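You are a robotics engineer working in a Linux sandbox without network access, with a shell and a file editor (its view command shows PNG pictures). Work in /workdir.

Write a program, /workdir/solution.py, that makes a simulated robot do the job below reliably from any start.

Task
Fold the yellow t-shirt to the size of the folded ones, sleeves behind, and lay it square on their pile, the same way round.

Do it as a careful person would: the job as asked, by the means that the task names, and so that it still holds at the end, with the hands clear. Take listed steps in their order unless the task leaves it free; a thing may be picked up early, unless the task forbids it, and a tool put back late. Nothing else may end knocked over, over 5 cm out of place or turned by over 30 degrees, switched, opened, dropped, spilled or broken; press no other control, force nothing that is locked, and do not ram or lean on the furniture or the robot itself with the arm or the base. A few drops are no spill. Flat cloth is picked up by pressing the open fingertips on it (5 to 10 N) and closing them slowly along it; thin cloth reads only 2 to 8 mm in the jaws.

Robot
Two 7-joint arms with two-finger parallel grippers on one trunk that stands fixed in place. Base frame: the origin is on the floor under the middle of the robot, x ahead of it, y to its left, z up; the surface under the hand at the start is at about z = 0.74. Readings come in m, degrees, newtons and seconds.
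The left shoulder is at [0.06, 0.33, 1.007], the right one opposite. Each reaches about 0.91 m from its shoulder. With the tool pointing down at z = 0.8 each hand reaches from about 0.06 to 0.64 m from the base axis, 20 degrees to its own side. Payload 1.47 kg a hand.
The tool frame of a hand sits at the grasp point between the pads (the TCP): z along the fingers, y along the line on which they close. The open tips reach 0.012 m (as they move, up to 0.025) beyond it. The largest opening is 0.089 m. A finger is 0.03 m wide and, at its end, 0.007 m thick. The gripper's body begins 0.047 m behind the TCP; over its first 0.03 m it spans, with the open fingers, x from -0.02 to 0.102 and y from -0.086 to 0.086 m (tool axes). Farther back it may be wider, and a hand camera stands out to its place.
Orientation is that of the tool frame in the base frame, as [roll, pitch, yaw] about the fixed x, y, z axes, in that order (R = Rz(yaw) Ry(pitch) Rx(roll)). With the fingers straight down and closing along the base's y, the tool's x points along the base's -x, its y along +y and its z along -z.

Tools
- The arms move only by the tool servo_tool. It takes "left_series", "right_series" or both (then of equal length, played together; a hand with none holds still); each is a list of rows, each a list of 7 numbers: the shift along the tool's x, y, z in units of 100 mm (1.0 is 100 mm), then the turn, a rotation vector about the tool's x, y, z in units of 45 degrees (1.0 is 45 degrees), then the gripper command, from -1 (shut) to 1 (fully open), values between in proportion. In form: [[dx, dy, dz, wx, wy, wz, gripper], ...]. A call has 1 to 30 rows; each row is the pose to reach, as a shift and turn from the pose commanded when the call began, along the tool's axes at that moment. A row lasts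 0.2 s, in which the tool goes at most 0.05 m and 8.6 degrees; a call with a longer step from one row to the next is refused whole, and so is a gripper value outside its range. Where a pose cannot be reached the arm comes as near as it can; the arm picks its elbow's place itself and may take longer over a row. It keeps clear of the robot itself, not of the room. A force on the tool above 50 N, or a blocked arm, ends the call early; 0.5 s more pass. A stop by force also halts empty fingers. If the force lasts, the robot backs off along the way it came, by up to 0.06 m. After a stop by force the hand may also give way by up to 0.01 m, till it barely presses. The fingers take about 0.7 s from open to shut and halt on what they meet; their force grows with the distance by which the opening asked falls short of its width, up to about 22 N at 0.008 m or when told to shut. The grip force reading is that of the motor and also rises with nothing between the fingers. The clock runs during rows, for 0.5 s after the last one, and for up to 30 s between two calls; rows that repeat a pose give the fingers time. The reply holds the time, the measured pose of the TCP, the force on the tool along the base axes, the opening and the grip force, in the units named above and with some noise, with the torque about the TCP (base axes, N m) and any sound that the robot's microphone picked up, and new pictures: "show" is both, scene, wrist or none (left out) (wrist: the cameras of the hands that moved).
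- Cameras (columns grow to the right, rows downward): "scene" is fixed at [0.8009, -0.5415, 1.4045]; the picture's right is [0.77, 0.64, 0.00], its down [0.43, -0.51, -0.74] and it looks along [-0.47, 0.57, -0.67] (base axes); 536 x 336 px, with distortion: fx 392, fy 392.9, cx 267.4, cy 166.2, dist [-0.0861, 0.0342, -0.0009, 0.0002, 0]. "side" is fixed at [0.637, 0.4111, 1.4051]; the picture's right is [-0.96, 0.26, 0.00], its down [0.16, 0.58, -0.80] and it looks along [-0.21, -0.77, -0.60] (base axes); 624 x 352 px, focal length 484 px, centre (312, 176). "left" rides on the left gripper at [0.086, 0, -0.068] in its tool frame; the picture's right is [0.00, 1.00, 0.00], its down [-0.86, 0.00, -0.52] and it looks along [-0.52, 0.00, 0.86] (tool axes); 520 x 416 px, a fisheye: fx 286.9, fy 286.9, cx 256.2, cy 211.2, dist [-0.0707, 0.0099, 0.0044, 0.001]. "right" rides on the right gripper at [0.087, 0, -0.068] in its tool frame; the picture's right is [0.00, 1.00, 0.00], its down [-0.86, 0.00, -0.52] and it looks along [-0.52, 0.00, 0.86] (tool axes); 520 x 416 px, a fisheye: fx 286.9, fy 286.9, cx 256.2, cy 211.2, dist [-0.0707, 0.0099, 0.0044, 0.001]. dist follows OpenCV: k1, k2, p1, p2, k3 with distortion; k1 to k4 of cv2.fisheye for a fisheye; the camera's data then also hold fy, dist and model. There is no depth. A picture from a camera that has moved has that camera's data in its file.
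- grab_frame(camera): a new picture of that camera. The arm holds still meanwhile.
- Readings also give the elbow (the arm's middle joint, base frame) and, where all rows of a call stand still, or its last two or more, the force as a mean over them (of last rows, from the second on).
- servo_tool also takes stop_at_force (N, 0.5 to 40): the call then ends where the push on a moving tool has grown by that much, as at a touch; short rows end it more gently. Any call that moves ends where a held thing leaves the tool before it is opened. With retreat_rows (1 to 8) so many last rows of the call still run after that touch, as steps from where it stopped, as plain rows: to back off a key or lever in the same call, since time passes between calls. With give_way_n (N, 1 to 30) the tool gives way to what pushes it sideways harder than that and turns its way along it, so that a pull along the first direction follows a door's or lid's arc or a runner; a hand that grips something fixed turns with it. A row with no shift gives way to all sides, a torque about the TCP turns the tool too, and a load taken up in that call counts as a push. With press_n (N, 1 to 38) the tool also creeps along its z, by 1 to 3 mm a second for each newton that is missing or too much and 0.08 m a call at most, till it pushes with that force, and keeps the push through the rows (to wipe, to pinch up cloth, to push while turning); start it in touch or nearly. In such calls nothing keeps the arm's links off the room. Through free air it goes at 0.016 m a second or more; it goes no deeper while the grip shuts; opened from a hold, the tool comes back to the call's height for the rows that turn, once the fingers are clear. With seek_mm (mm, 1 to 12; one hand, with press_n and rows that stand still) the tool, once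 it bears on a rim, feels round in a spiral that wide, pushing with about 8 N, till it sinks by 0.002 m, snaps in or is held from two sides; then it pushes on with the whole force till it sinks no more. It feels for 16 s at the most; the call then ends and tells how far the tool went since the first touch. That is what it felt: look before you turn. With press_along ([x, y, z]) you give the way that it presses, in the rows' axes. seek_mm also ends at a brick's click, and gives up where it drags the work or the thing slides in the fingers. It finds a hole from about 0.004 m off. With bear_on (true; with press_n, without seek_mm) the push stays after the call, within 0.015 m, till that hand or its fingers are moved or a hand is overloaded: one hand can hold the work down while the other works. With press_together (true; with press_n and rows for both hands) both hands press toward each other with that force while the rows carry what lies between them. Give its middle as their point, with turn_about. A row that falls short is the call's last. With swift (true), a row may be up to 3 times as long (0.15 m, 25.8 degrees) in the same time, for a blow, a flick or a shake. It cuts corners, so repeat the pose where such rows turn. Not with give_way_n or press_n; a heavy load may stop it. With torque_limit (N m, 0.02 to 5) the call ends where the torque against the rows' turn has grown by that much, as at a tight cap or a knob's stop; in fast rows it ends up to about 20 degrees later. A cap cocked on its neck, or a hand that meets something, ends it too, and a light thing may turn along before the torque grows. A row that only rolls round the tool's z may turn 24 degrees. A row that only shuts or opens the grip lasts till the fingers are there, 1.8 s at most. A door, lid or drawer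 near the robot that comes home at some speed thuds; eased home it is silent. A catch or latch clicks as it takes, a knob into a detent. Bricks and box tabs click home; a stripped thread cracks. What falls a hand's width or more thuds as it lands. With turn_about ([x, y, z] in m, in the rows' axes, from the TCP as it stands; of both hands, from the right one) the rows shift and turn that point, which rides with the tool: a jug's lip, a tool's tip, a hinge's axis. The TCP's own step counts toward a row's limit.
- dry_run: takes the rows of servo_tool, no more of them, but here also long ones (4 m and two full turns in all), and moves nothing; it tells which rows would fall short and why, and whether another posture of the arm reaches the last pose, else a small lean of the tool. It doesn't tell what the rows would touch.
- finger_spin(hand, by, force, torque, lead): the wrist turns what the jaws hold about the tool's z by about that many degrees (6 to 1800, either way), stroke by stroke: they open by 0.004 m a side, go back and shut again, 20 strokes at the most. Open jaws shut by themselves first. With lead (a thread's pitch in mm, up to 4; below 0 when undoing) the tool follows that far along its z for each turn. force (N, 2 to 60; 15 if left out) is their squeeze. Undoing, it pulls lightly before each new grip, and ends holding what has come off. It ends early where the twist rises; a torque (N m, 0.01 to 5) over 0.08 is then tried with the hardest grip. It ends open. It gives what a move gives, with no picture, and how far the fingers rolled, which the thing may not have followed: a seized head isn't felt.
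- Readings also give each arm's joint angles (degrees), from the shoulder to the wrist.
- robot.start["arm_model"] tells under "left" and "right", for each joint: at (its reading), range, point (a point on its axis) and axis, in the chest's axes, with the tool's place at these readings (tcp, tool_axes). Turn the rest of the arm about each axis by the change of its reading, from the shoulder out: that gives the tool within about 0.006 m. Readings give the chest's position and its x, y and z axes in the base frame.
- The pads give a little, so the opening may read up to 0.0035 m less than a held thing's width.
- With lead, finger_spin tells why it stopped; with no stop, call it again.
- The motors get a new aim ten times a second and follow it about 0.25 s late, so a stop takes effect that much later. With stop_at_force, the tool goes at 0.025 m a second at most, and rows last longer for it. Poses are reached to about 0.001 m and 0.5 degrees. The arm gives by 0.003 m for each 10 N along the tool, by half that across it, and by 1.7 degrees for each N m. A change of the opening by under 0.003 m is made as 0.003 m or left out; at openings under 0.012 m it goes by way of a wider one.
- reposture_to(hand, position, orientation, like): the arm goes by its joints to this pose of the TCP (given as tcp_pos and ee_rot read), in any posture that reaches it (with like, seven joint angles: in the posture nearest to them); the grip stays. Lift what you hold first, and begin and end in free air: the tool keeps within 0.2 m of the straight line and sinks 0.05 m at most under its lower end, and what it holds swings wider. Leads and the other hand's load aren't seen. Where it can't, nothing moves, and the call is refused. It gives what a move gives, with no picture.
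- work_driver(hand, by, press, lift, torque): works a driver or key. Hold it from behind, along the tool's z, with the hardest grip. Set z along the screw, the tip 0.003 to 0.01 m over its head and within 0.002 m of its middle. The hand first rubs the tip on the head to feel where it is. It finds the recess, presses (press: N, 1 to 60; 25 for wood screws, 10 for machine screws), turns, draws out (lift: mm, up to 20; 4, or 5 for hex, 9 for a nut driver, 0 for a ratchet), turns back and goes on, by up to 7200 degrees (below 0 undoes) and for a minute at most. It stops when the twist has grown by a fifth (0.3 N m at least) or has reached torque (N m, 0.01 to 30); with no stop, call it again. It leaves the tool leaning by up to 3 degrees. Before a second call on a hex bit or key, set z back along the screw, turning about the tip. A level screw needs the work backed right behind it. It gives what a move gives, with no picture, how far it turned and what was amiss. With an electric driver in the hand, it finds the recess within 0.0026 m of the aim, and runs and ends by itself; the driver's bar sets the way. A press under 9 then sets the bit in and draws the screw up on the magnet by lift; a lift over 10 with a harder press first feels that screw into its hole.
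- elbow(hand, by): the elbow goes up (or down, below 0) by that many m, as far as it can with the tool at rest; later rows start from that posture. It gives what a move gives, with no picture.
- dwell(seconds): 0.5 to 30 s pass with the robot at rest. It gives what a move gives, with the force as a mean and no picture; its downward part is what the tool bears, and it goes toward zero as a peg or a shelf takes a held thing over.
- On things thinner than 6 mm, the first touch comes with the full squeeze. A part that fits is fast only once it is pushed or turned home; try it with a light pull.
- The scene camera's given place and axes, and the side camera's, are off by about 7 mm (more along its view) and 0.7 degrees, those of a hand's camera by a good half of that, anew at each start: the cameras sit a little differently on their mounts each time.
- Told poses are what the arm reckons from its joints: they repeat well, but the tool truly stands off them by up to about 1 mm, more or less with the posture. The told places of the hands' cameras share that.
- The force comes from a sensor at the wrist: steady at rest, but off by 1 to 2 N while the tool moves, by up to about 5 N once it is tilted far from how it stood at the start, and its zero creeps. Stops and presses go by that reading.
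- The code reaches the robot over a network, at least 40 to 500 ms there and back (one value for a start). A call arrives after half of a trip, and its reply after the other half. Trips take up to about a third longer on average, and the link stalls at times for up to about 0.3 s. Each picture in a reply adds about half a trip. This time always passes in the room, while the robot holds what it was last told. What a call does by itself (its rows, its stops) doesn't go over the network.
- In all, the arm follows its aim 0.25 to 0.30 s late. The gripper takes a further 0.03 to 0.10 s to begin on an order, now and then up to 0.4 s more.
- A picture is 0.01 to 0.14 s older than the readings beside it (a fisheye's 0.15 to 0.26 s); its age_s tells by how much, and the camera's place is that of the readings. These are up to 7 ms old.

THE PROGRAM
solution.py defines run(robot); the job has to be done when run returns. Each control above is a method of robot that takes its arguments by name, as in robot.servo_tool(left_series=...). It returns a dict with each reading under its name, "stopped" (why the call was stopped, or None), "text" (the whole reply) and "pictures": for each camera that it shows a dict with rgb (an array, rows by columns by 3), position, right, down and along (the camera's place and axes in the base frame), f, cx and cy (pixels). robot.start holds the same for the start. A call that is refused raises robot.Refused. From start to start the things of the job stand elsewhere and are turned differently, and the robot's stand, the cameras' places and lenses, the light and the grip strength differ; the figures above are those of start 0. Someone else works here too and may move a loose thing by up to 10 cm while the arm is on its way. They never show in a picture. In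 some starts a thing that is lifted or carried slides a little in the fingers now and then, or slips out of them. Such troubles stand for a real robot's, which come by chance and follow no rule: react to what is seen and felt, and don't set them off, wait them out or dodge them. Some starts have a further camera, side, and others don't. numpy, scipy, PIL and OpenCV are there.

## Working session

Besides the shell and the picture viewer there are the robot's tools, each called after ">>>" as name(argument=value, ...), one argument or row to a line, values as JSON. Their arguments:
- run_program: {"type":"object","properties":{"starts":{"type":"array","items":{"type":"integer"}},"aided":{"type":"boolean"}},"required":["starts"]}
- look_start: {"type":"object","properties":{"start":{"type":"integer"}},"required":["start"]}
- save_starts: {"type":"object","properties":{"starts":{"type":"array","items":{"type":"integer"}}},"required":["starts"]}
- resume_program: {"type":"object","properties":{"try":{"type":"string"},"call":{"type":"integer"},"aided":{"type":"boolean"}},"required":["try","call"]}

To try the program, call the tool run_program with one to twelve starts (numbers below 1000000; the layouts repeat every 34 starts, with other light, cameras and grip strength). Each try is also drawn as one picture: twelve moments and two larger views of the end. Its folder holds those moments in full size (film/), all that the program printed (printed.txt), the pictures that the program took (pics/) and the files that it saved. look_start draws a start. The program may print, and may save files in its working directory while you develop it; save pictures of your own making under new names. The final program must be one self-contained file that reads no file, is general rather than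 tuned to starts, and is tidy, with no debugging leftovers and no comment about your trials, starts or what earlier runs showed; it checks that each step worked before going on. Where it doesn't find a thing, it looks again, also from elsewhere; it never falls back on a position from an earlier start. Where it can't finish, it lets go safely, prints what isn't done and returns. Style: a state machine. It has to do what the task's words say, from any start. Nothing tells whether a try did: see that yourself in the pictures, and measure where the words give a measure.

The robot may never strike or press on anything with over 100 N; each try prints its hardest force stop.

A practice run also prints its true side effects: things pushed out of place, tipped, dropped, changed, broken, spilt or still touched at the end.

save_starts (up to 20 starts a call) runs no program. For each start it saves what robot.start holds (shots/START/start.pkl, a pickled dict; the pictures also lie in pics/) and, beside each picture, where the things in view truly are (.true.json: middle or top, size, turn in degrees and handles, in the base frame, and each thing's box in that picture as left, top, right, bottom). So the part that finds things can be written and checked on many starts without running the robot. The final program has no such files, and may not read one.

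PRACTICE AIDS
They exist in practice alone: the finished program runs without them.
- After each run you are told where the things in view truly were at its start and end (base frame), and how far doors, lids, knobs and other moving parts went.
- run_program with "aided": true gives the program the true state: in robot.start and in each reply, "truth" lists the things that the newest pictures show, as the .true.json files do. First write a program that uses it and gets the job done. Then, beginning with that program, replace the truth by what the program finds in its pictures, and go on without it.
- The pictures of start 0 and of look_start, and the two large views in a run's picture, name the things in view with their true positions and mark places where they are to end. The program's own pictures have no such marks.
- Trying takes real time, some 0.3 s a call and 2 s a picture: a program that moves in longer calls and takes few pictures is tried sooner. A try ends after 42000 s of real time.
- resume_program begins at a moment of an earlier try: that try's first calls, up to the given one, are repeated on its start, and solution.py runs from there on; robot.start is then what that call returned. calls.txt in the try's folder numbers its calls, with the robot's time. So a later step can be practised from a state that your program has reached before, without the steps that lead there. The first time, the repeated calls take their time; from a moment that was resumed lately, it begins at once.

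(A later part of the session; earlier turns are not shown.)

View /workdir/v/a.png

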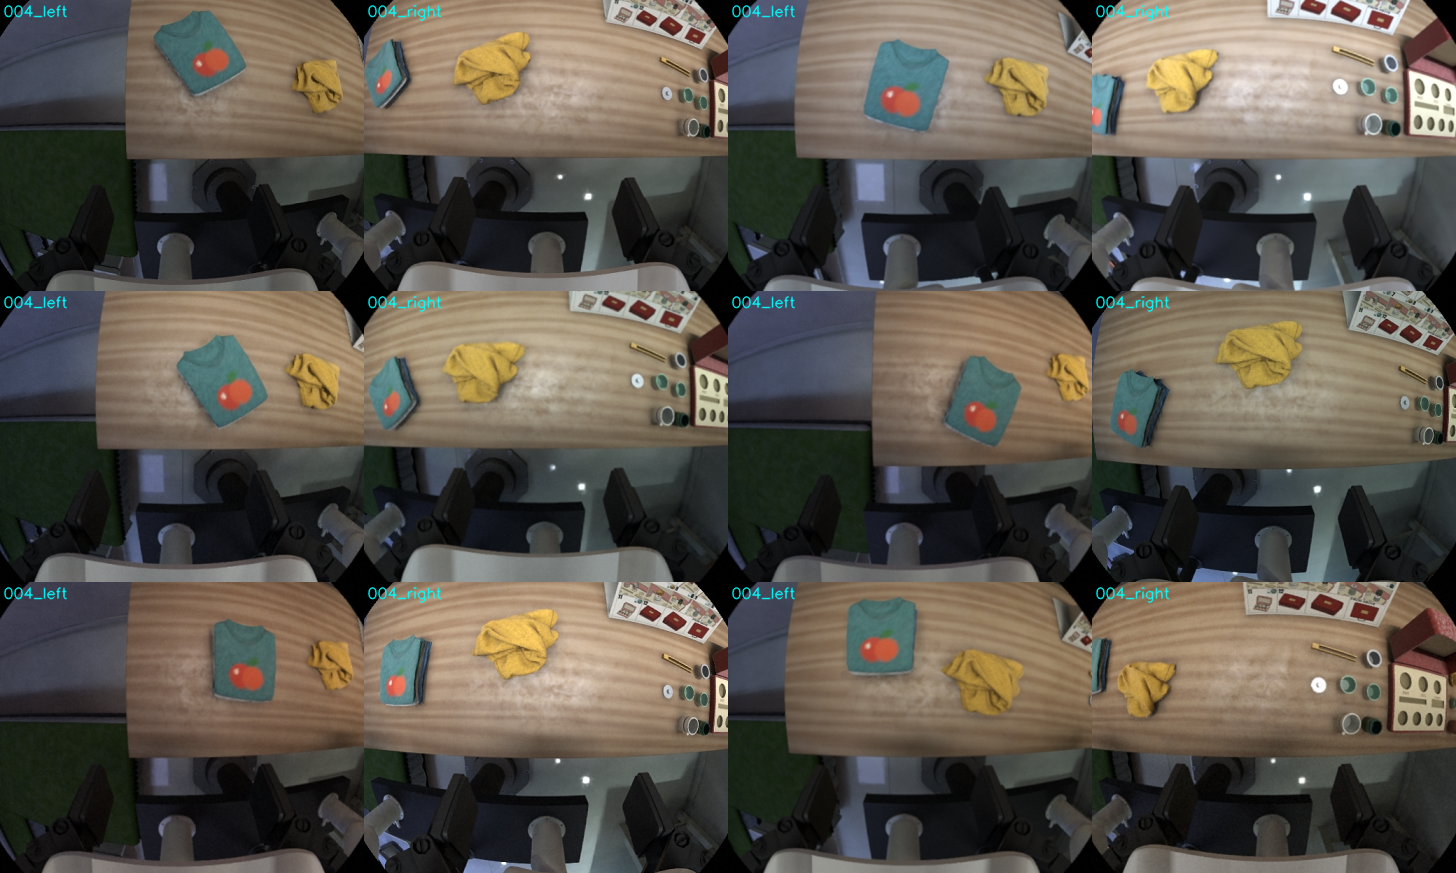

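```bash
cd /workdir; for n in 1 33 14; do echo == $n; cut -c1-230 runs/007_start$n/log.txt | tail -n +8 | head -90; done
```

```text
== 1
#6 [15.3|60] l(0.438,0.169,1.133) w88.8 F(-0.2,-0.2,-0.5)
pile [0.5024 0.2536] 18.8 [0.2187 0.1832] 0.7955
edge 0.21999999999999992
STATE assess
#7 [18.4|71] l(0.271,0.500,1.131) w88.8 F(0.0,0.0,0.0) r(0.397,-0.225,1.156) w88.8 F(-0.1,-1.1,0.0)
assess fit 0.2 [ 0.751 -0.339] -228 print False hem None area 0.0345
STATE spread
lay [ 0.32 -0.1 ] 0.0 0.42 {'left': ([0.46, -0.093], 291, 270, [0.0, 0.0]), 'right': ([0.549, -0.297], -230, -270, [0.0, 0.0])}
#9 [21.8|95] l(0.461,-0.091,0.862) w50.0 F(0.1,0.0,-0.2) r(0.548,-0.298,0.862) w50.0 F(-0.1,0.0,0.1)
#10 [23.6|171] l(0.461,-0.093,0.766) w50.4 F(-0.7,0.5,5.8) r(0.550,-0.297,0.766) w50.4 F(-1.5,-0.5,6.8)
#11 [31.0|676] l(0.461,-0.094,0.768) w6.3 F(-1.3,-0.4,6.5) r(0.551,-0.297,0.768) w4.8 F(-0.9,-0.4,7.6)
#12 [35.7|840] l(0.727,0.007,1.205) w3.6 F(0.3,0.0,-0.6) r(0.729,-0.203,1.206) w4.4 F(0.1,-2.1,-0.6)
#13 [38.2|914] l(0.727,0.042,1.206) w3.6 F(0.0,-1.0,-0.8) r(0.730,-0.238,1.205) w4.4 F(0.1,-0.9,-0.6) stopped in row 4 (left hand): the force on the tool changed by as much as was asked; the commanded pose now lies on the row's li
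taut 0.273
#14 [42.6|1060] l(0.320,0.034,0.776) w3.6 F(0.3,-0.5,0.4) r(0.320,-0.234,0.776) w4.4 F(0.0,0.3,0.5)
#15 [44.5|1101] l(0.280,0.035,0.877) w29.6 F(0.3,0.2,0.0) r(0.280,-0.234,0.876) w29.6 F(0.0,-0.1,0.0)
STATE assess
#16 [46.6|1109] l(0.270,0.500,1.129) w88.8 F(0.3,0.2,-0.1) r(0.454,-0.099,1.157) w88.8 F(-0.1,-1.2,0.2)
assess fit 0.38 [ 0.211 -0.101] 8 print True hem (array([ 0.601, -0.137]), -198) area 0.0886
STATE lay_by_hem
lay [ 0.325 -0.1  ] 0.0 0.435 {'left': ([0.618, -0.006], 252, 270, [-4.0, 1.0]), 'right': ([0.543, -0.25], -288, -270, [-4.0, 1.0])}
#18 [49.8|1118] l(0.637,-0.013,0.864) w39.9 F(0.4,0.2,0.1) r(0.563,-0.258,0.867) w39.9 F(-0.1,-0.1,0.2)
#19 [51.8|1147] l(0.639,-0.013,0.767) w39.9 F(0.4,0.1,0.9) r(0.563,-0.256,0.766) w39.9 F(0.1,0.2,1.6)
#20 [52.9|1166] l(0.638,-0.013,0.766) w39.9 F(0.9,-0.1,3.3) r(0.564,-0.257,0.766) w39.9 F(-0.7,-0.4,5.4)
#21 [54.4|1204] l(0.621,-0.007,0.768) w2.7 F(2.2,-0.5,6.9) r(0.548,-0.251,0.767) w3.6 F(2.0,-1.2,8.3)
#22 [58.3|1306] l(0.745,0.024,1.205) w2.3 F(0.2,-0.1,-1.3) r(0.748,-0.218,1.205) w3.2 F(0.2,-2.2,-0.4)
#23 [60.9|1357] l(0.746,0.060,1.205) w2.3 F(-0.2,-1.8,-0.8) r(0.748,-0.256,1.204) w3.2 F(0.2,-0.6,-0.4) stopped in row 4 (right hand): the force on the tool changed by as much as was asked; the commanded pose now lies on the row's
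taut 0.31
#24 [65.7|1480] l(0.326,0.053,0.776) w2.3 F(0.5,-1.5,0.4) r(0.323,-0.253,0.777) w2.3 F(0.1,1.3,0.3)
#25 [67.6|1527] l(0.286,0.053,0.876) w29.6 F(0.1,0.3,0.0) r(0.284,-0.253,0.878) w29.6 F(-0.3,-0.3,0.4)
STATE assess
#26 [69.7|1536] l(0.271,0.500,1.130) w88.8 F(0.3,0.2,0.5) r(0.459,-0.101,1.157) w88.8 F(-0.1,-1.3,0.2)
assess fit 0.64 [ 0.323 -0.109] 3 print False hem (array([ 0.307, -0.109]), -2) area 0.1299
STATE lay_by_hem
lay [ 0.325 -0.1  ] 0.0 0.435 {'left': ([0.329, 0.021], 268, 270, [4.0, -0.0]), 'right': ([0.32, -0.246], -272, -270, [4.0, -0.0])}
#28 [73.0|1549] l(0.307,0.024,0.864) w39.3 F(0.1,-0.1,-0.1) r(0.300,-0.245,0.866) w39.7 F(-0.1,-0.6,0.4)
#29 [74.7|1589] l(0.307,0.021,0.766) w39.7 F(-0.3,0.8,2.7) r(0.298,-0.245,0.766) w39.9 F(0.0,-0.7,2.2)
#30 [76.4|1651] l(0.327,0.020,0.767) w6.1 F(-2.5,0.2,9.1) r(0.319,-0.245,0.766) w4.4 F(-4.1,-1.2,15.2)
#31 [81.3|1748] l(0.745,0.028,1.205) w3.2 F(0.1,-0.1,-1.2) r(0.748,-0.227,1.205) w2.3 F(0.2,-2.2,-0.4)
#32 [83.5|1788] l(0.746,0.054,1.206) w3.2 F(0.0,-1.9,-1.3) r(0.748,-0.249,1.204) w2.3 F(0.0,-0.4,-0.1) stopped in row 3 (left hand): the force on the tool changed by as much as was asked; the commanded pose now lies on the row's l
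taut 0.297
#33 [86.5|1877] l(0.500,0.046,1.206) w2.7 F(0.2,-0.8,-0.4) r(0.501,-0.246,1.203) w2.3 F(-0.1,0.9,0.2)
#34 [89.7|1946] l(0.481,0.047,0.884) w2.7 F(0.2,-1.1,-0.1) r(0.480,-0.247,0.885) w2.3 F(-0.1,0.9,0.3)
#35 [91.6|1996] l(0.324,0.046,0.776) w2.7 F(0.2,-0.6,0.0) r(0.324,-0.245,0.776) w2.3 F(0.1,0.6,0.4)
#36 [94.1|2030] l(0.285,0.047,0.877) w30.0 F(0.3,0.3,0.2) r(0.284,-0.246,0.876) w29.6 F(-0.1,-0.1,0.2)
STATE assess
#37 [96.2|2040] l(0.267,0.499,1.132) w88.8 F(0.3,0.1,-0.2) r(0.459,-0.102,1.158) w88.8 F(0.1,-1.5,-0.1)
assess fit 0.57 [ 0.309 -0.101] 3 print False hem (array([ 0.315, -0.099]), 0) area 0.1115
STATE lay_by_hem
lay [ 0.325 -0.1  ] 0.0 0.435 {'left': ([0.327, 0.04], 270, 270, [4.0, 0.0]), 'right': ([0.337, -0.242], -270, -270, [4.0, 0.0])}
#39 [99.0|2051] l(0.305,0.040,0.866) w39.7 F(0.2,0.1,0.2) r(0.314,-0.241,0.866) w40.3 F(0.0,-0.5,0.2)
#40 [100.9|2077] l(0.306,0.039,0.766) w39.7 F(-0.6,0.6,3.1) r(0.316,-0.242,0.766) w40.3 F(0.4,-0.9,2.3)
#41 [102.7|2123] l(0.327,0.039,0.767) w3.6 F(-1.9,0.0,7.4) r(0.336,-0.242,0.766) w4.4 F(-2.2,-1.0,9.1)
#42 [106.8|2229] l(0.745,0.038,1.207) w3.6 F(-0.1,-0.4,-1.0) r(0.748,-0.234,1.205) w3.6 F(0.2,-2.4,-0.1)
#43 [109.1|2292] l(0.746,0.066,1.205) w2.3 F(0.0,-2.1,-0.9) r(0.747,-0.262,1.204) w3.6 F(0.0,-0.5,-0.4) stopped in row 2 (right hand): the force on the tool changed by as much as was asked; the commanded pose now lies on the row's
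taut 0.322
#44 [113.8|2436] l(0.325,0.058,0.777) w2.3 F(0.3,-1.0,0.0) r(0.324,-0.258,0.777) w3.6 F(0.1,0.8,0.3)
#45 [115.6|2473] l(0.285,0.059,0.877) w29.6 F(-0.1,0.3,0.5) r(0.284,-0.259,0.877) w29.6 F(0.0,-0.3,0.4)
STATE assess
#46 [117.8|2482] l(0.271,0.499,1.131) w88.8 F(0.3,0.2,-0.1) r(0.461,-0.100,1.155) w88.8 F(0.0,-1.4,0.1)
assess fit 0.53 [ 0.33  -0.102] -1 print False hem (array([ 0.308, -0.087]), -3) area 0.1358
STATE lay_by_hem
lay [ 0.325 -0.1  ] 0.0 0.435 {'left': ([0.331, 0.056], 267, 270, [4.0, -0.0]), 'right': ([0.323, -0.237], -273, -270, [4.0, -0.0])}
#48 [120.3|2492] l(0.310,0.058,0.864) w40.3 F(0.0,0.3,-0.5) r(0.303,-0.237,0.866) w40.3 F(0.1,-0.4,0.5)
#49 [122.9|2589] l(0.309,0.056,0.766) w40.3 F(0.2,0.0,0.2) r(0.301,-0.235,0.766) w40.3 F(0.0,-0.5,0.5)
#50 [124.1|2680] l(0.310,0.056,0.766) w41.2 F(-2.2,0.7,7.1) r(0.301,-0.235,0.766) w40.7 F(-1.5,-0.8,6.6)
#51 [125.8|2792] l(0.331,0.054,0.766) w3.2 F(-1.9,-0.3,8.2) r(0.323,-0.235,0.767) w2.7 F(-2.0,0.7,10.1)
#52 [129.9|2906] l(0.745,0.043,1.208) w2.7 F(-0.1,0.5,-0.2) r(0.748,-0.238,1.205) w2.7 F(0.1,-2.5,0.1)
#53 [131.9|2951] l(0.746,0.063,1.204) w2.7 F(0.1,-2.0,-1.1) r(0.748,-0.259,1.204) w2.7 F(0.1,-0.6,-0.6) stopped in row 2 (left hand): the force on the tool changed by as much as was asked; the commanded pose now lies on the row's 
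taut 0.315
#54 [136.7|3060] l(0.326,0.053,0.775) w2.7 F(0.4,-0.5,0.4) r(0.325,-0.254,0.776) w2.7 F(0.1,0.7,0.4)
#55 [138.4|3083] l(0.286,0.054,0.876) w30.0 F(0.5,-0.1,0.2) r(0.285,-0.254,0.876) w30.0 F(0.0,-0.3,0.2)
STATE assess
#56 [140.6|3091] l(0.272,0.499,1.132) w88.8 F(0.1,0.2,0.0) r(0.460,-0.100,1.157) w88.8 F(-0.1,-1.2,0.2)
assess fit 0.53 [ 0.333 -0.121] 11 print False hem (array([ 0.313, -0.102]), -1) area 0.1353
STATE lay_by_hem
lay [ 0.325 -0.1  ] 0.0 0.435 {'left': ([0.335, 0.046], 269, 270, [4.0, -0.0]), 'right': ([0.334, -0.246], -271, -270, [4.0, -0.0])}
#58 [143.2|3101] l(0.312,0.046,0.865) w39.7 F(0.0,-0.1,-0.1) r(0.312,-0.246,0.866) w39.9 F(0.0,-0.5,0.2)
#59 [144.9|3118] l(0.315,0.046,0.766) w39.7 F(0.1,0.2,0.1) r(0.312,-0.246,0.766) w39.9 F(0.1,-0.7,1.0)
#60 [146.2|3141] l(0.314,0.046,0.766) w39.7 F(0.4,0.5,4.1) r(0.313,-0.246,0.766) w40.7 F(-2.7,-3.2,10.9)
#61 [147.7|3175] l(0.334,0.045,0.766) w3.2 F(-1.1,0.6,9.8) r(0.334,-0.245,0.766) w4.8 F(-4.4,-0.6,16.1)
#62 [152.6|3275] l(0.743,0.043,1.207) w2.7 F(0.1,-0.3,-1.2) r(0.746,-0.236,1.206) w4.0 F(0.1,-2.3,-0.5)
#63 [154.7|3324] l(0.746,0.063,1.205) w2.7 F(0.0,-1.7,-1.0) r(0.747,-0.258,1.204) w4.0 F(0.2,-0.6,-0.4) stopped in row 3 (right hand): the force on the tool changed by as much as was asked; the commanded pose now lies on the row's
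taut 0.314
#64 [157.7|3376] l(0.501,0.054,1.202) w2.7 F(0.3,-0.6,-0.2) r(0.502,-0.253,1.204) w4.0 F(0.2,0.5,0.0)
#65 [159.9|3416] l(0.479,0.056,0.885) w2.7 F(0.1,-0.8,-1.0) r(0.481,-0.255,0.885) w4.0 F(-0.3,0.6,-0.1)
#66 [161.9|3459] l(0.325,0.054,0.776) w2.7 F(0.7,-1.2,0.3) r(0.324,-0.255,0.777) w4.0 F(0.2,0.5,0.4)
#67 [163.7|3486] l(0.285,0.055,0.876) w30.0 F(0.1,0.2,0.3) r(0.284,-0.255,0.877) w30.0 F(0.2,0.0,0.4)
STATE assess
#68 [166.6|3497] l(0.271,0.499,1.130) w88.4 F(0.3,0.2,0.1) r(0.460,-0.101,1.157) w88.4 F(0.1,-1.3,0.2)
== 33
#6 [16.1|51] l(0.598,0.298,1.133) w88.9 F(0.2,0.2,0.0)
pile [0.6681 0.3891] -0.5 [0.2176 0.1833] 0.7957
edge 0.31999999999999995
STATE assess
#7 [18.1|59] l(0.487,0.106,1.157) w88.9 F(0.8,-0.4,-0.1)
assess fit 0.2 [0.632 0.107] 171 print False hem None area 0.0343
STATE spread
lay [0.365 0.   ] 0.0 0.42 {'left': ([0.57, 0.194], 274, 270, [0.0, 0.0]), 'right': ([0.591, -0.027], -253, -270, [0.0, 0.0])}
#9 [21.2|76] l(0.569,0.196,0.863) w49.9 F(0.0,0.5,-0.3) r(0.590,-0.027,0.863) w49.9 F(0.2,0.0,0.0)
#10 [23.2|184] l(0.571,0.193,0.767) w50.4 F(-1.6,-0.6,8.5) r(0.590,-0.025,0.763) w49.9 F(0.1,0.1,0.9)
#11 [24.7|283] l(0.571,0.193,0.767) w50.4 F(-1.6,-0.5,8.7) r(0.591,-0.025,0.763) w49.9 F(-0.3,0.4,3.9)
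#12 [31.9|726] l(0.571,0.193,0.769) w6.0 F(-0.4,-0.4,7.7) r(0.592,-0.026,0.766) w6.0 F(1.9,0.8,5.3)
#13 [35.7|853] l(0.770,0.106,1.205) w5.7 F(0.5,0.1,0.0) r(0.773,-0.106,1.204) w5.7 F(0.1,0.3,0.1)
#14 [38.5|930] l(0.771,0.145,1.204) w5.7 F(0.0,-1.0,-0.5) r(0.771,-0.146,1.205) w5.7 F(0.0,1.5,-0.1) stopped in row 3 (right hand): the force on the tool changed by as much as was asked; the commanded pose now lies on the row's li
taut 0.284
#15 [43.2|1068] l(0.367,0.139,0.774) w5.7 F(0.4,-0.7,1.1) r(0.367,-0.140,0.773) w5.7 F(0.3,0.8,0.0)
#16 [45.1|1113] l(0.326,0.139,0.875) w29.6 F(-0.2,0.1,-0.1) r(0.327,-0.140,0.874) w29.6 F(0.3,-0.1,0.0)
STATE assess
#17 [47.3|1121] l(0.501,-0.000,1.156) w88.9 F(0.6,-0.1,-0.1) r(0.272,-0.500,1.131) w88.9 F(0.4,0.0,0.0)
assess fit 0.41 [ 0.651 -0.019] 167 print True hem (array([ 0.647, -0.013]), -192) area 0.0897
STATE lay_by_hem
lay [0.37 0.  ] 0.0 0.435 {'left': ([0.646, 0.125], 258, 270, [-4.0, 1.0]), 'right': ([0.593, -0.136], -282, -270, [-4.0, 1.0])}
#19 [50.3|1130] l(0.671,0.119,0.865) w49.9 F(0.1,-0.1,0.3) r(0.619,-0.141,0.865) w49.9 F(0.3,0.0,0.3)
#20 [52.2|1151] l(0.671,0.119,0.766) w49.9 F(0.0,0.1,3.1) r(0.619,-0.142,0.765) w49.9 F(-0.2,-0.3,3.1)
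#21 [54.2|1198] l(0.649,0.123,0.767) w4.7 F(1.4,-0.5,5.1) r(0.597,-0.137,0.767) w4.4 F(2.0,-0.2,5.5)
#22 [57.9|1300] l(0.789,0.128,1.204) w3.9 F(0.5,-0.1,-0.3) r(0.789,-0.126,1.204) w3.6 F(0.2,0.8,0.1)
#23 [60.3|1351] l(0.790,0.153,1.204) w3.9 F(0.9,-1.5,-0.2) r(0.789,-0.154,1.203) w3.6 F(0.2,1.5,-0.1) stopped in row 3 (right hand): the force on the tool changed by as much as was asked; the commanded pose now lies on the row's l
taut 0.3
#24 [65.2|1477] l(0.369,0.147,0.777) w3.1 F(0.3,-0.7,0.2) r(0.370,-0.147,0.777) w3.6 F(0.7,0.7,0.1)
#25 [67.0|1510] l(0.330,0.146,0.877) w29.9 F(-0.1,0.0,-0.2) r(0.331,-0.148,0.878) w29.6 F(0.3,0.0,0.1)
STATE assess
#26 [69.5|1523] l(0.504,0.000,1.157) w88.9 F(0.6,0.2,0.0) r(0.271,-0.499,1.131) w88.9 F(0.3,0.1,0.2)
assess fit 0.59 [ 0.358 -0.018] 7 print False hem (array([ 0.358, -0.018]), 7) area 0.1369
STATE lay_by_hem
lay [0.37 0.  ] 0.0 0.435 {'left': ([0.363, 0.135], 277, 270, [4.0, 0.0]), 'right': ([0.37, -0.147], -263, -270, [4.0, 0.0])}
#28 [73.1|1536] l(0.336,0.132,0.865) w49.7 F(0.2,0.2,-0.2) r(0.344,-0.150,0.865) w49.9 F(0.1,0.1,0.0)
#29 [75.2|1582] l(0.337,0.132,0.765) w49.7 F(-0.2,-0.1,0.7) r(0.344,-0.150,0.765) w49.9 F(0.2,0.0,2.0)
#30 [76.5|1654] l(0.337,0.131,0.764) w49.9 F(-0.5,0.4,4.8) r(0.344,-0.150,0.765) w49.9 F(0.3,-0.8,2.7)
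#31 [78.2|1698] l(0.362,0.133,0.767) w7.5 F(-3.4,-0.2,13.0) r(0.370,-0.146,0.767) w3.6 F(-2.2,0.1,10.5)
#32 [82.8|1805] l(0.790,0.139,1.202) w3.6 F(0.6,-0.1,-1.0) r(0.789,-0.136,1.203) w3.1 F(0.2,0.4,-0.5)
#33 [84.9|1854] l(0.789,0.157,1.205) w3.6 F(0.6,-1.8,-0.2) r(0.790,-0.158,1.205) w3.1 F(0.2,2.0,0.1) stopped in row 2 (right hand): the force on the tool changed by as much as was asked; the commanded pose now lies on the row's li
taut 0.307
#34 [88.5|1946] l(0.545,0.151,1.204) w3.1 F(0.0,-1.0,-0.1) r(0.543,-0.150,1.205) w3.1 F(0.2,1.1,-0.1)
#35 [90.7|1994] l(0.524,0.153,0.883) w3.1 F(0.4,-1.1,-0.5) r(0.525,-0.152,0.883) w3.1 F(0.5,1.3,-0.3)
#36 [93.4|2081] l(0.370,0.151,0.777) w3.1 F(0.1,-0.9,-0.1) r(0.371,-0.151,0.777) w3.1 F(0.5,0.9,0.1)
#37 [95.3|2111] l(0.330,0.152,0.878) w30.4 F(0.5,0.2,-0.2) r(0.331,-0.151,0.877) w30.4 F(0.4,-0.3,0.0)
STATE assess
#38 [97.7|2118] l(0.503,-0.001,1.156) w88.9 F(0.2,0.4,-0.1) r(0.271,-0.500,1.131) w88.9 F(0.9,0.0,0.0)
assess fit 0.59 [0.345 0.017] 0 print False hem (array([ 0.347, -0.   ]), 1) area 0.1237
STATE lay_by_hem
lay [0.37 0.  ] 0.0 0.435 {'left': ([0.365, 0.15], 271, 270, [4.0, 0.0]), 'right': ([0.369, -0.148], -269, -270, [4.0, 0.0])}
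#40 [101.3|2128] l(0.344,0.150,0.867) w40.0 F(0.2,0.1,-0.1) r(0.348,-0.149,0.864) w39.5 F(0.4,-0.3,0.3)
#41 [103.3|2144] l(0.343,0.150,0.766) w40.0 F(-0.2,0.7,3.5) r(0.348,-0.148,0.766) w40.0 F(-1.2,-0.1,2.8)
#42 [105.2|2188] l(0.363,0.150,0.767) w3.6 F(-2.7,-0.5,11.5) r(0.370,-0.148,0.767) w2.3 F(-1.1,0.6,7.2)
TROUBLE lay_by_hem: the pinch caught too little cloth
#43 [107.5|2238] l(0.364,0.150,0.964) w39.5 F(0.3,-0.1,0.4) r(0.369,-0.148,0.964) w39.5 F(0.8,-0.1,0.0)
STATE assess
#44 [110.6|2248] l(0.469,0.015,1.156) w88.9 F(0.3,0.1,-0.1) r(0.271,-0.500,1.132) w88.9 F(0.4,-0.2,0.3)
assess fit 0.59 [0.344 0.016] 1 print False hem (array([0.356, 0.003]), 1) area 0.1242
STATE lay_by_hem
lay [0.37 0.  ] 0.0 0.435 {'left': ([0.378, 0.145], 271, 270, [4.0, 0.0]), 'right': ([0.384, -0.139], -269, -270, [4.0, 0.0])}
#46 [114.4|2261] l(0.351,0.143,0.864) w49.7 F(-0.1,0.1,-0.5) r(0.356,-0.139,0.865) w49.9 F(0.7,-0.2,0.1)
#47 [117.1|2306] l(0.351,0.145,0.765) w49.7 F(0.3,0.6,1.1) r(0.358,-0.140,0.765) w49.9 F(0.7,-0.1,0.5)
#48 [118.4|2345] l(0.351,0.145,0.765) w49.9 F(-1.1,2.1,6.7) r(0.357,-0.140,0.765) w50.4 F(-0.4,-1.9,6.6)
#49 [120.1|2406] l(0.377,0.144,0.767) w5.2 F(-2.2,0.0,9.2) r(0.383,-0.137,0.767) w5.2 F(-2.3,0.5,10.7)
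#50 [125.5|2668] l(0.790,0.136,1.202) w3.9 F(0.3,-0.1,-0.3) r(0.789,-0.137,1.204) w4.7 F(0.3,0.0,0.1)
#51 [127.6|2791] l(0.789,0.156,1.205) w3.9 F(0.7,-1.5,-0.5) r(0.790,-0.156,1.205) w4.7 F(0.3,1.8,0.0) stopped in row 2 (right hand): the force on the tool changed by as much as was asked; the commanded pose now lies on the row's l
taut 0.304
#52 [132.5|2933] l(0.368,0.150,0.777) w3.9 F(0.5,-0.5,0.3) r(0.370,-0.147,0.775) w4.4 F(0.5,0.6,0.7)
#53 [134.4|2968] l(0.328,0.150,0.878) w29.9 F(0.4,0.7,0.4) r(0.330,-0.146,0.876) w29.6 F(0.6,-0.2,0.4)
STATE assess
#54 [136.6|2977] l(0.505,-0.000,1.155) w88.4 F(0.4,0.2,-0.1) r(0.271,-0.500,1.129) w88.9 F(0.7,0.3,0.2)
assess fit 0.56 [0.368 0.019] -1 print False hem (array([0.349, 0.004]), 1) area 0.1385
STATE lay_by_hem
lay [0.37 0.  ] 0.0 0.435 {'left': ([0.369, 0.148], 271, 270, [4.0, 0.0]), 'right': ([0.38, -0.144], -269, -270, [4.0, 0.0])}
#56 [140.3|2993] l(0.343,0.147,0.866) w49.7 F(-0.1,-0.2,-0.2) r(0.353,-0.145,0.864) w49.9 F(0.7,-0.1,0.2)
#57 [143.1|3029] l(0.343,0.149,0.765) w49.7 F(0.0,0.0,0.1) r(0.353,-0.144,0.765) w49.9 F(0.5,-0.2,1.9)
#58 [144.4|3053] l(0.343,0.148,0.764) w49.7 F(0.4,0.5,2.3) r(0.353,-0.144,0.765) w50.7 F(-2.2,-1.0,6.7)
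#59 [146.0|3088] l(0.342,0.147,0.764) w45.2 F(-2.8,-2.7,1.1) r(0.372,-0.143,0.767) w3.9 F(0.5,-0.2,4.3) stops so far: 1, the hardest at 59 N stopped in row 4 (left hand): the force on the tool passed its limit at 59 N (the reading
TROUBLE lay_by_hem: stopped in row 4 (left hand): the force on the tool passed its limit at 59 N (the readings are from after the stop); the commanded pose is now the measured one
#60 [148.3|3122] l(0.340,0.147,0.964) w39.5 F(-0.3,-0.4,-0.3) r(0.372,-0.143,0.963) w40.0 F(0.0,-0.2,0.1) stops so far: 1, the hardest at 59 N
STATE assess
#61 [150.8|3135] l(0.489,0.001,1.156) w88.9 F(0.2,0.2,-0.3) r(0.270,-0.500,1.130) w88.4 F(0.5,0.0,-0.1) stops so far: 1, the hardest at 59 N
assess fit 0.56 [0.348 0.019] 1 print False hem (array([ 0.34, -0.  ]), 6) area 0.1386
STATE lay_by_hem
lay [0.37 0.  ] 0.0 0.435 {'left': ([0.345, 0.151], 276, 270, [4.0, 0.0]), 'right': ([0.375, -0.148], -264, -270, [4.0, 0.0])}
#63 [153.7|3145] l(0.324,0.150,0.865) w40.3 F(0.0,0.2,0.0) r(0.355,-0.150,0.866) w39.5 F(0.6,0.1,-0.1) stops so far: 1, the hardest at 59 N
#64 [155.6|3162] l(0.324,0.148,0.766) w40.3 F(0.2,-0.1,0.7) r(0.355,-0.150,0.766) w39.5 F(0.5,-0.2,0.8) stops so far: 1, the hardest at 59 N
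#65 [156.9|3189] l(0.325,0.148,0.765) w40.3 F(-0.6,-0.9,3.8) r(0.355,-0.150,0.766) w40.0 F(-0.2,-3.1,8.1) stops so far: 1, the hardest at 59 N
#66 [158.6|3231] l(0.345,0.148,0.767) w3.9 F(-3.2,-0.6,12.5) r(0.374,-0.146,0.766) w4.4 F(-2.1,-0.3,10.2) stops so far: 1, the hardest at 59 N
== 14
#6 [16.0|51] l(0.350,0.244,1.136) w88.9 F(0.1,0.1,0.1)
pile [0.4082 0.322 ] -5.9 [0.2208 0.1843] 0.8009
edge 0.21599999999999997
STATE assess
#7 [18.4|63] l(0.271,0.500,1.129) w88.9 F(0.2,0.1,-0.1) r(0.389,-0.037,1.157) w88.9 F(0.1,-0.2,-0.4)
assess fit 0.2 [0.538 0.018] -178 print False hem None area 0.0354
STATE spread
lay [ 0.32 -0.03] 0.0 0.42 {'left': ([0.458, 0.094], 286, 270, [0.0, 0.0]), 'right': ([0.521, -0.123], -248, -270, [0.0, 0.0])}
#9 [21.4|79] l(0.459,0.095,0.863) w50.2 F(0.1,0.5,-0.4) r(0.522,-0.125,0.862) w50.2 F(0.0,-0.2,0.0)
#10 [23.3|184] l(0.458,0.094,0.765) w50.5 F(-0.8,0.9,5.6) r(0.522,-0.124,0.766) w50.5 F(-1.0,-0.3,5.5)
#11 [31.2|683] l(0.460,0.094,0.767) w5.3 F(-0.3,-0.4,4.4) r(0.522,-0.124,0.767) w6.5 F(-0.3,-0.8,5.9)
#12 [35.3|817] l(0.728,0.080,1.206) w5.3 F(0.1,0.0,-0.6) r(0.728,-0.134,1.206) w6.5 F(-0.1,-0.3,-0.4)
#13 [38.3|902] l(0.728,0.119,1.205) w4.9 F(-0.1,-0.7,-0.4) r(0.728,-0.178,1.205) w6.5 F(0.2,0.7,-0.4) stopped in row 4 (left hand): the force on the tool changed by as much as was asked; the commanded pose now lies on the row's li
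taut 0.29
#14 [43.2|1057] l(0.321,0.111,0.775) w4.9 F(0.3,-0.2,0.2) r(0.321,-0.172,0.777) w6.5 F(-0.2,0.3,-0.1)
#15 [45.3|1107] l(0.282,0.110,0.876) w30.0 F(0.3,0.2,-0.3) r(0.280,-0.173,0.878) w30.4 F(-0.3,-0.3,-0.4)
STATE assess
#16 [47.5|1114] l(0.271,0.500,1.130) w88.9 F(0.0,0.0,-0.1) r(0.455,-0.029,1.157) w88.9 F(-0.3,-0.3,0.0)
assess fit 0.48 [ 0.279 -0.013] -4 print True hem (array([ 0.623, -0.072]), -203) area 0.106
STATE lay_by_hem
lay [ 0.325 -0.03 ] 0.0 0.435 {'left': ([0.658, 0.064], 247, 270, [-4.0, 2.0]), 'right': ([0.547, -0.195], -293, -270, [-4.0, 2.0])}
#18 [50.8|1123] l(0.676,0.053,0.866) w40.3 F(0.4,0.4,0.5) r(0.566,-0.205,0.866) w39.9 F(-0.5,-0.1,-0.1)
#19 [52.8|1144] l(0.677,0.055,0.766) w40.3 F(-0.7,0.6,2.0) r(0.567,-0.203,0.766) w39.9 F(-0.4,-0.2,0.3)
#20 [54.1|1176] l(0.677,0.055,0.765) w40.3 F(-0.4,0.6,3.2) r(0.567,-0.203,0.766) w39.9 F(-1.3,-0.5,3.3)
#21 [55.9|1215] l(0.660,0.062,0.766) w2.7 F(1.1,-0.4,4.8) r(0.551,-0.195,0.766) w4.6 F(1.2,-1.8,8.1)
#22 [59.9|1324] l(0.748,0.105,1.205) w2.3 F(0.0,-0.2,-0.4) r(0.748,-0.163,1.205) w2.7 F(0.0,-0.1,-0.3)
#23 [62.4|1368] l(0.747,0.135,1.205) w2.3 F(0.2,-1.7,-0.5) r(0.747,-0.194,1.206) w2.7 F(0.0,1.6,-0.4) stopped in row 3 (left hand): the force on the tool changed by as much as was asked; the commanded pose now lies on the row's li
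taut 0.322
#24 [66.2|1452] l(0.747,0.131,1.205) w2.3 F(0.0,-1.1,-0.5) r(0.748,-0.191,1.205) w2.7 F(-0.1,1.2,-0.2)
#25 [71.5|1669] l(0.325,0.128,0.777) w2.3 F(0.5,-1.1,0.1) r(0.325,-0.189,0.777) w2.7 F(-0.1,1.0,0.0)
#26 [73.3|1699] l(0.285,0.128,0.877) w29.6 F(0.3,-0.1,0.6) r(0.284,-0.189,0.876) w29.6 F(-0.1,-0.5,-0.4)
STATE assess
#27 [75.5|1706] l(0.271,0.498,1.131) w88.9 F(0.2,0.0,0.0) r(0.459,-0.030,1.156) w88.9 F(-0.2,-0.1,0.0)
assess fit 0.56 [ 0.324 -0.022] -1 print False hem (array([ 0.297, -0.041]), 1) area 0.1388
STATE lay_by_hem
lay [ 0.325 -0.03 ] 0.0 0.435 {'left': ([0.316, 0.108], 271, 270, [4.0, 0.0]), 'right': ([0.318, -0.186], -269, -270, [4.0, 0.0])}
#29 [78.3|1715] l(0.295,0.109,0.865) w39.1 F(0.0,0.0,0.1) r(0.296,-0.187,0.867) w40.3 F(-0.4,0.0,0.2)
#30 [80.4|1737] l(0.294,0.107,0.766) w39.5 F(-0.7,0.0,2.2) r(0.296,-0.185,0.766) w40.3 F(0.0,-0.3,0.4)
#31 [81.7|1760] l(0.295,0.107,0.766) w39.9 F(-1.6,-0.2,3.8) r(0.296,-0.186,0.765) w41.0 F(-3.0,0.7,6.9)
#32 [83.4|1790] l(0.315,0.107,0.767) w3.4 F(-2.5,-0.3,9.6) r(0.318,-0.185,0.767) w4.9 F(-4.4,-0.8,15.3)
#33 [88.4|1920] l(0.746,0.108,1.207) w1.5 F(0.4,0.0,-0.5) r(0.748,-0.169,1.204) w2.3 F(0.3,-0.1,-0.6)
#34 [91.0|1966] l(0.747,0.141,1.205) w1.5 F(0.5,-1.6,-0.2) r(0.747,-0.199,1.206) w2.3 F(-0.1,1.7,-0.2) stopped in row 3 (left hand): the force on the tool changed by as much as was asked; the commanded pose now lies on the row's l
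taut 0.335
#35 [94.2|2038] l(0.324,0.136,0.777) w1.5 F(0.4,-1.4,0.2) r(0.325,-0.194,0.776) w2.3 F(0.0,1.3,0.0)
#36 [96.1|2088] l(0.284,0.137,0.876) w29.6 F(0.3,0.1,-0.1) r(0.286,-0.193,0.876) w30.4 F(0.0,-0.1,0.0)
STATE assess
#37 [98.4|2096] l(0.270,0.499,1.131) w88.9 F(0.1,0.1,-0.2) r(0.460,-0.030,1.156) w88.9 F(-0.2,-0.3,-0.1)
assess fit 0.63 [ 0.339 -0.031] -1 print False hem (array([ 0.339, -0.031]), -1) area 0.139
STATE lay_by_hem
lay [ 0.325 -0.03 ] 0.0 0.435 {'left': ([0.333, 0.098], 269, 270, [4.0, -0.0]), 'right': ([0.33, -0.192], -271, -270, [4.0, -0.0])}
#39 [101.2|2106] l(0.312,0.099,0.865) w39.5 F(0.1,0.3,0.0) r(0.309,-0.191,0.866) w39.5 F(-0.1,-0.1,-0.2)
#40 [103.3|2130] l(0.311,0.098,0.766) w39.5 F(0.9,0.0,1.4) r(0.308,-0.192,0.766) w39.5 F(-0.4,-1.5,3.0)
#41 [104.6|2157] l(0.311,0.098,0.766) w40.7 F(-1.4,3.2,10.4) r(0.308,-0.192,0.766) w39.5 F(-0.7,-1.3,3.1)
#42 [106.3|2194] l(0.332,0.096,0.766) w3.4 F(-3.0,0.3,12.7) r(0.330,-0.190,0.766) w3.0 F(-4.1,-1.8,15.9)
#43 [111.1|2336] l(0.749,0.108,1.204) w2.7 F(0.3,0.1,-0.4) r(0.749,-0.169,1.203) w3.0 F(0.4,-0.3,-0.6)
#44 [113.6|2404] l(0.747,0.138,1.205) w2.7 F(0.2,-1.9,-0.3) r(0.748,-0.197,1.205) w3.0 F(-0.1,1.7,-0.4) stopped in row 3 (left hand): the force on the tool changed by as much as was asked; the commanded pose now lies on the row's 
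taut 0.328
#45 [118.4|2530] l(0.325,0.131,0.776) w2.7 F(0.3,-1.1,0.0) r(0.325,-0.192,0.777) w3.0 F(-0.3,1.0,0.0)
#46 [120.4|2630] l(0.286,0.132,0.877) w29.6 F(0.1,0.1,0.0) r(0.285,-0.192,0.877) w30.0 F(-0.2,-0.2,-0.5)
STATE assess
#47 [122.7|2647] l(0.271,0.499,1.131) w88.9 F(0.1,0.1,0.0) r(0.459,-0.029,1.156) w88.9 F(0.0,-0.3,-0.4)
assess fit 0.57 [ 0.344 -0.02 ] -3 print False hem (array([ 0.31 , -0.041]), 2) area 0.1459
STATE lay_by_hem
lay [ 0.325 -0.03 ] 0.0 0.435 {'left': ([0.325, 0.112], 272, 270, [4.0, 0.0]), 'right': ([0.337, -0.19], -268, -270, [4.0, 0.0])}
#49 [125.5|2668] l(0.304,0.112,0.864) w40.3 F(0.2,0.4,0.1) r(0.315,-0.190,0.866) w39.5 F(0.1,0.0,-0.1)
#50 [127.4|2721] l(0.303,0.110,0.766) w40.3 F(0.5,0.2,1.4) r(0.315,-0.191,0.766) w39.9 F(-0.8,-1.2,2.5)
#51 [128.7|2787] l(0.304,0.110,0.766) w41.0 F(-2.2,0.7,11.1) r(0.315,-0.191,0.766) w39.9 F(-0.4,-1.4,3.5)
#52 [130.3|2876] l(0.324,0.111,0.766) w3.4 F(-2.9,-0.6,12.2) r(0.336,-0.190,0.766) w4.6 F(-3.0,-0.6,11.0)
#53 [134.8|2980] l(0.747,0.114,1.205) w2.7 F(0.3,-0.1,-0.4) r(0.746,-0.176,1.206) w2.7 F(0.4,0.0,-0.8)
#54 [137.0|3032] l(0.747,0.139,1.205) w2.7 F(0.0,-1.7,-0.3) r(0.747,-0.197,1.206) w2.7 F(-0.2,1.6,-0.6) stopped in row 3 (right hand): the force on the tool changed by as much as was asked; the commanded pose now lies on the row's
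taut 0.329
#55 [140.4|3091] l(0.747,0.136,1.205) w2.7 F(0.0,-1.6,0.1) r(0.748,-0.195,1.204) w2.7 F(0.3,0.9,-0.7)
#56 [144.8|3178] l(0.324,0.132,0.777) w2.7 F(0.4,-0.9,0.0) r(0.324,-0.192,0.777) w2.7 F(0.1,0.7,-0.3)
#57 [146.7|3205] l(0.284,0.131,0.877) w29.6 F(0.1,0.0,-0.1) r(0.284,-0.192,0.877) w29.6 F(-0.3,-0.1,-0.3)
STATE assess
#58 [148.9|3212] l(0.272,0.499,1.131) w88.9 F(0.1,0.1,-0.1) r(0.459,-0.028,1.156) w88.5 F(0.1,-0.7,-0.6)
assess fit 0.56 [ 0.34  -0.023] -2 print False hem (array([ 0.309, -0.048]), 2) area 0.1439
STATE lay_by_hem
lay [ 0.325 -0.03 ] 0.0 0.435 {'left': ([0.324, 0.11], 272, 270, [4.0, 0.0]), 'right': ([0.333, -0.196], -268, -270, [4.0, 0.0])}
#60 [152.5|3228] l(0.301,0.110,0.866) w39.9 F(0.0,0.2,0.0) r(0.311,-0.196,0.866) w39.9 F(0.0,-0.1,-0.2)
#61 [155.3|3262] l(0.302,0.108,0.766) w39.9 F(0.2,0.1,0.3) r(0.312,-0.198,0.766) w39.9 F(0.0,-0.2,-0.4)
#62 [156.6|3285] l(0.303,0.108,0.766) w40.7 F(-1.5,-1.4,7.5) r(0.311,-0.198,0.765) w40.3 F(-0.7,-4.1,6.5)
#63 [158.1|3318] l(0.308,0.109,0.767) w27.0 F(0.0,0.2,1.2) r(0.320,-0.196,0.767) w4.2 F(0.1,0.1,1.7) stops so far: 1, the hardest at 55 N stopped in row 4 (left hand): the force on the tool passed its limit at 55 N (the readings a
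TROUBLE lay_by_hem: stopped in row 4 (left hand): the force on the tool passed its limit at 55 N (the readings are from after the stop); the commanded pose is now the measured one
#64 [161.2|3361] l(0.309,0.109,0.963) w39.5 F(0.2,-0.1,0.0) r(0.322,-0.195,0.963) w39.9 F(-0.1,-0.2,-0.4) stops so far: 1, the hardest at 55 N
STATE assess
#65 [163.4|3372] l(0.269,0.501,1.129) w88.9 F(0.0,-0.1,0.1) r(0.455,-0.042,1.156) w88.9 F(0.1,-0.2,-0.4) stops so far: 1, the hardest at 55 N
assess fit 0.55 [ 0.335 -0.022] -2 print False hem (array([ 0.304, -0.048]), 2) area 0.1455
STATE lay_by_hem
lay [ 0.325 -0.03 ] 0.0 0.435 {'left': ([0.319, 0.108], 272, 270, [4.0, 0.0]), 'right': ([0.327, -0.194], -268, -270, [4.0, 0.0])}
```

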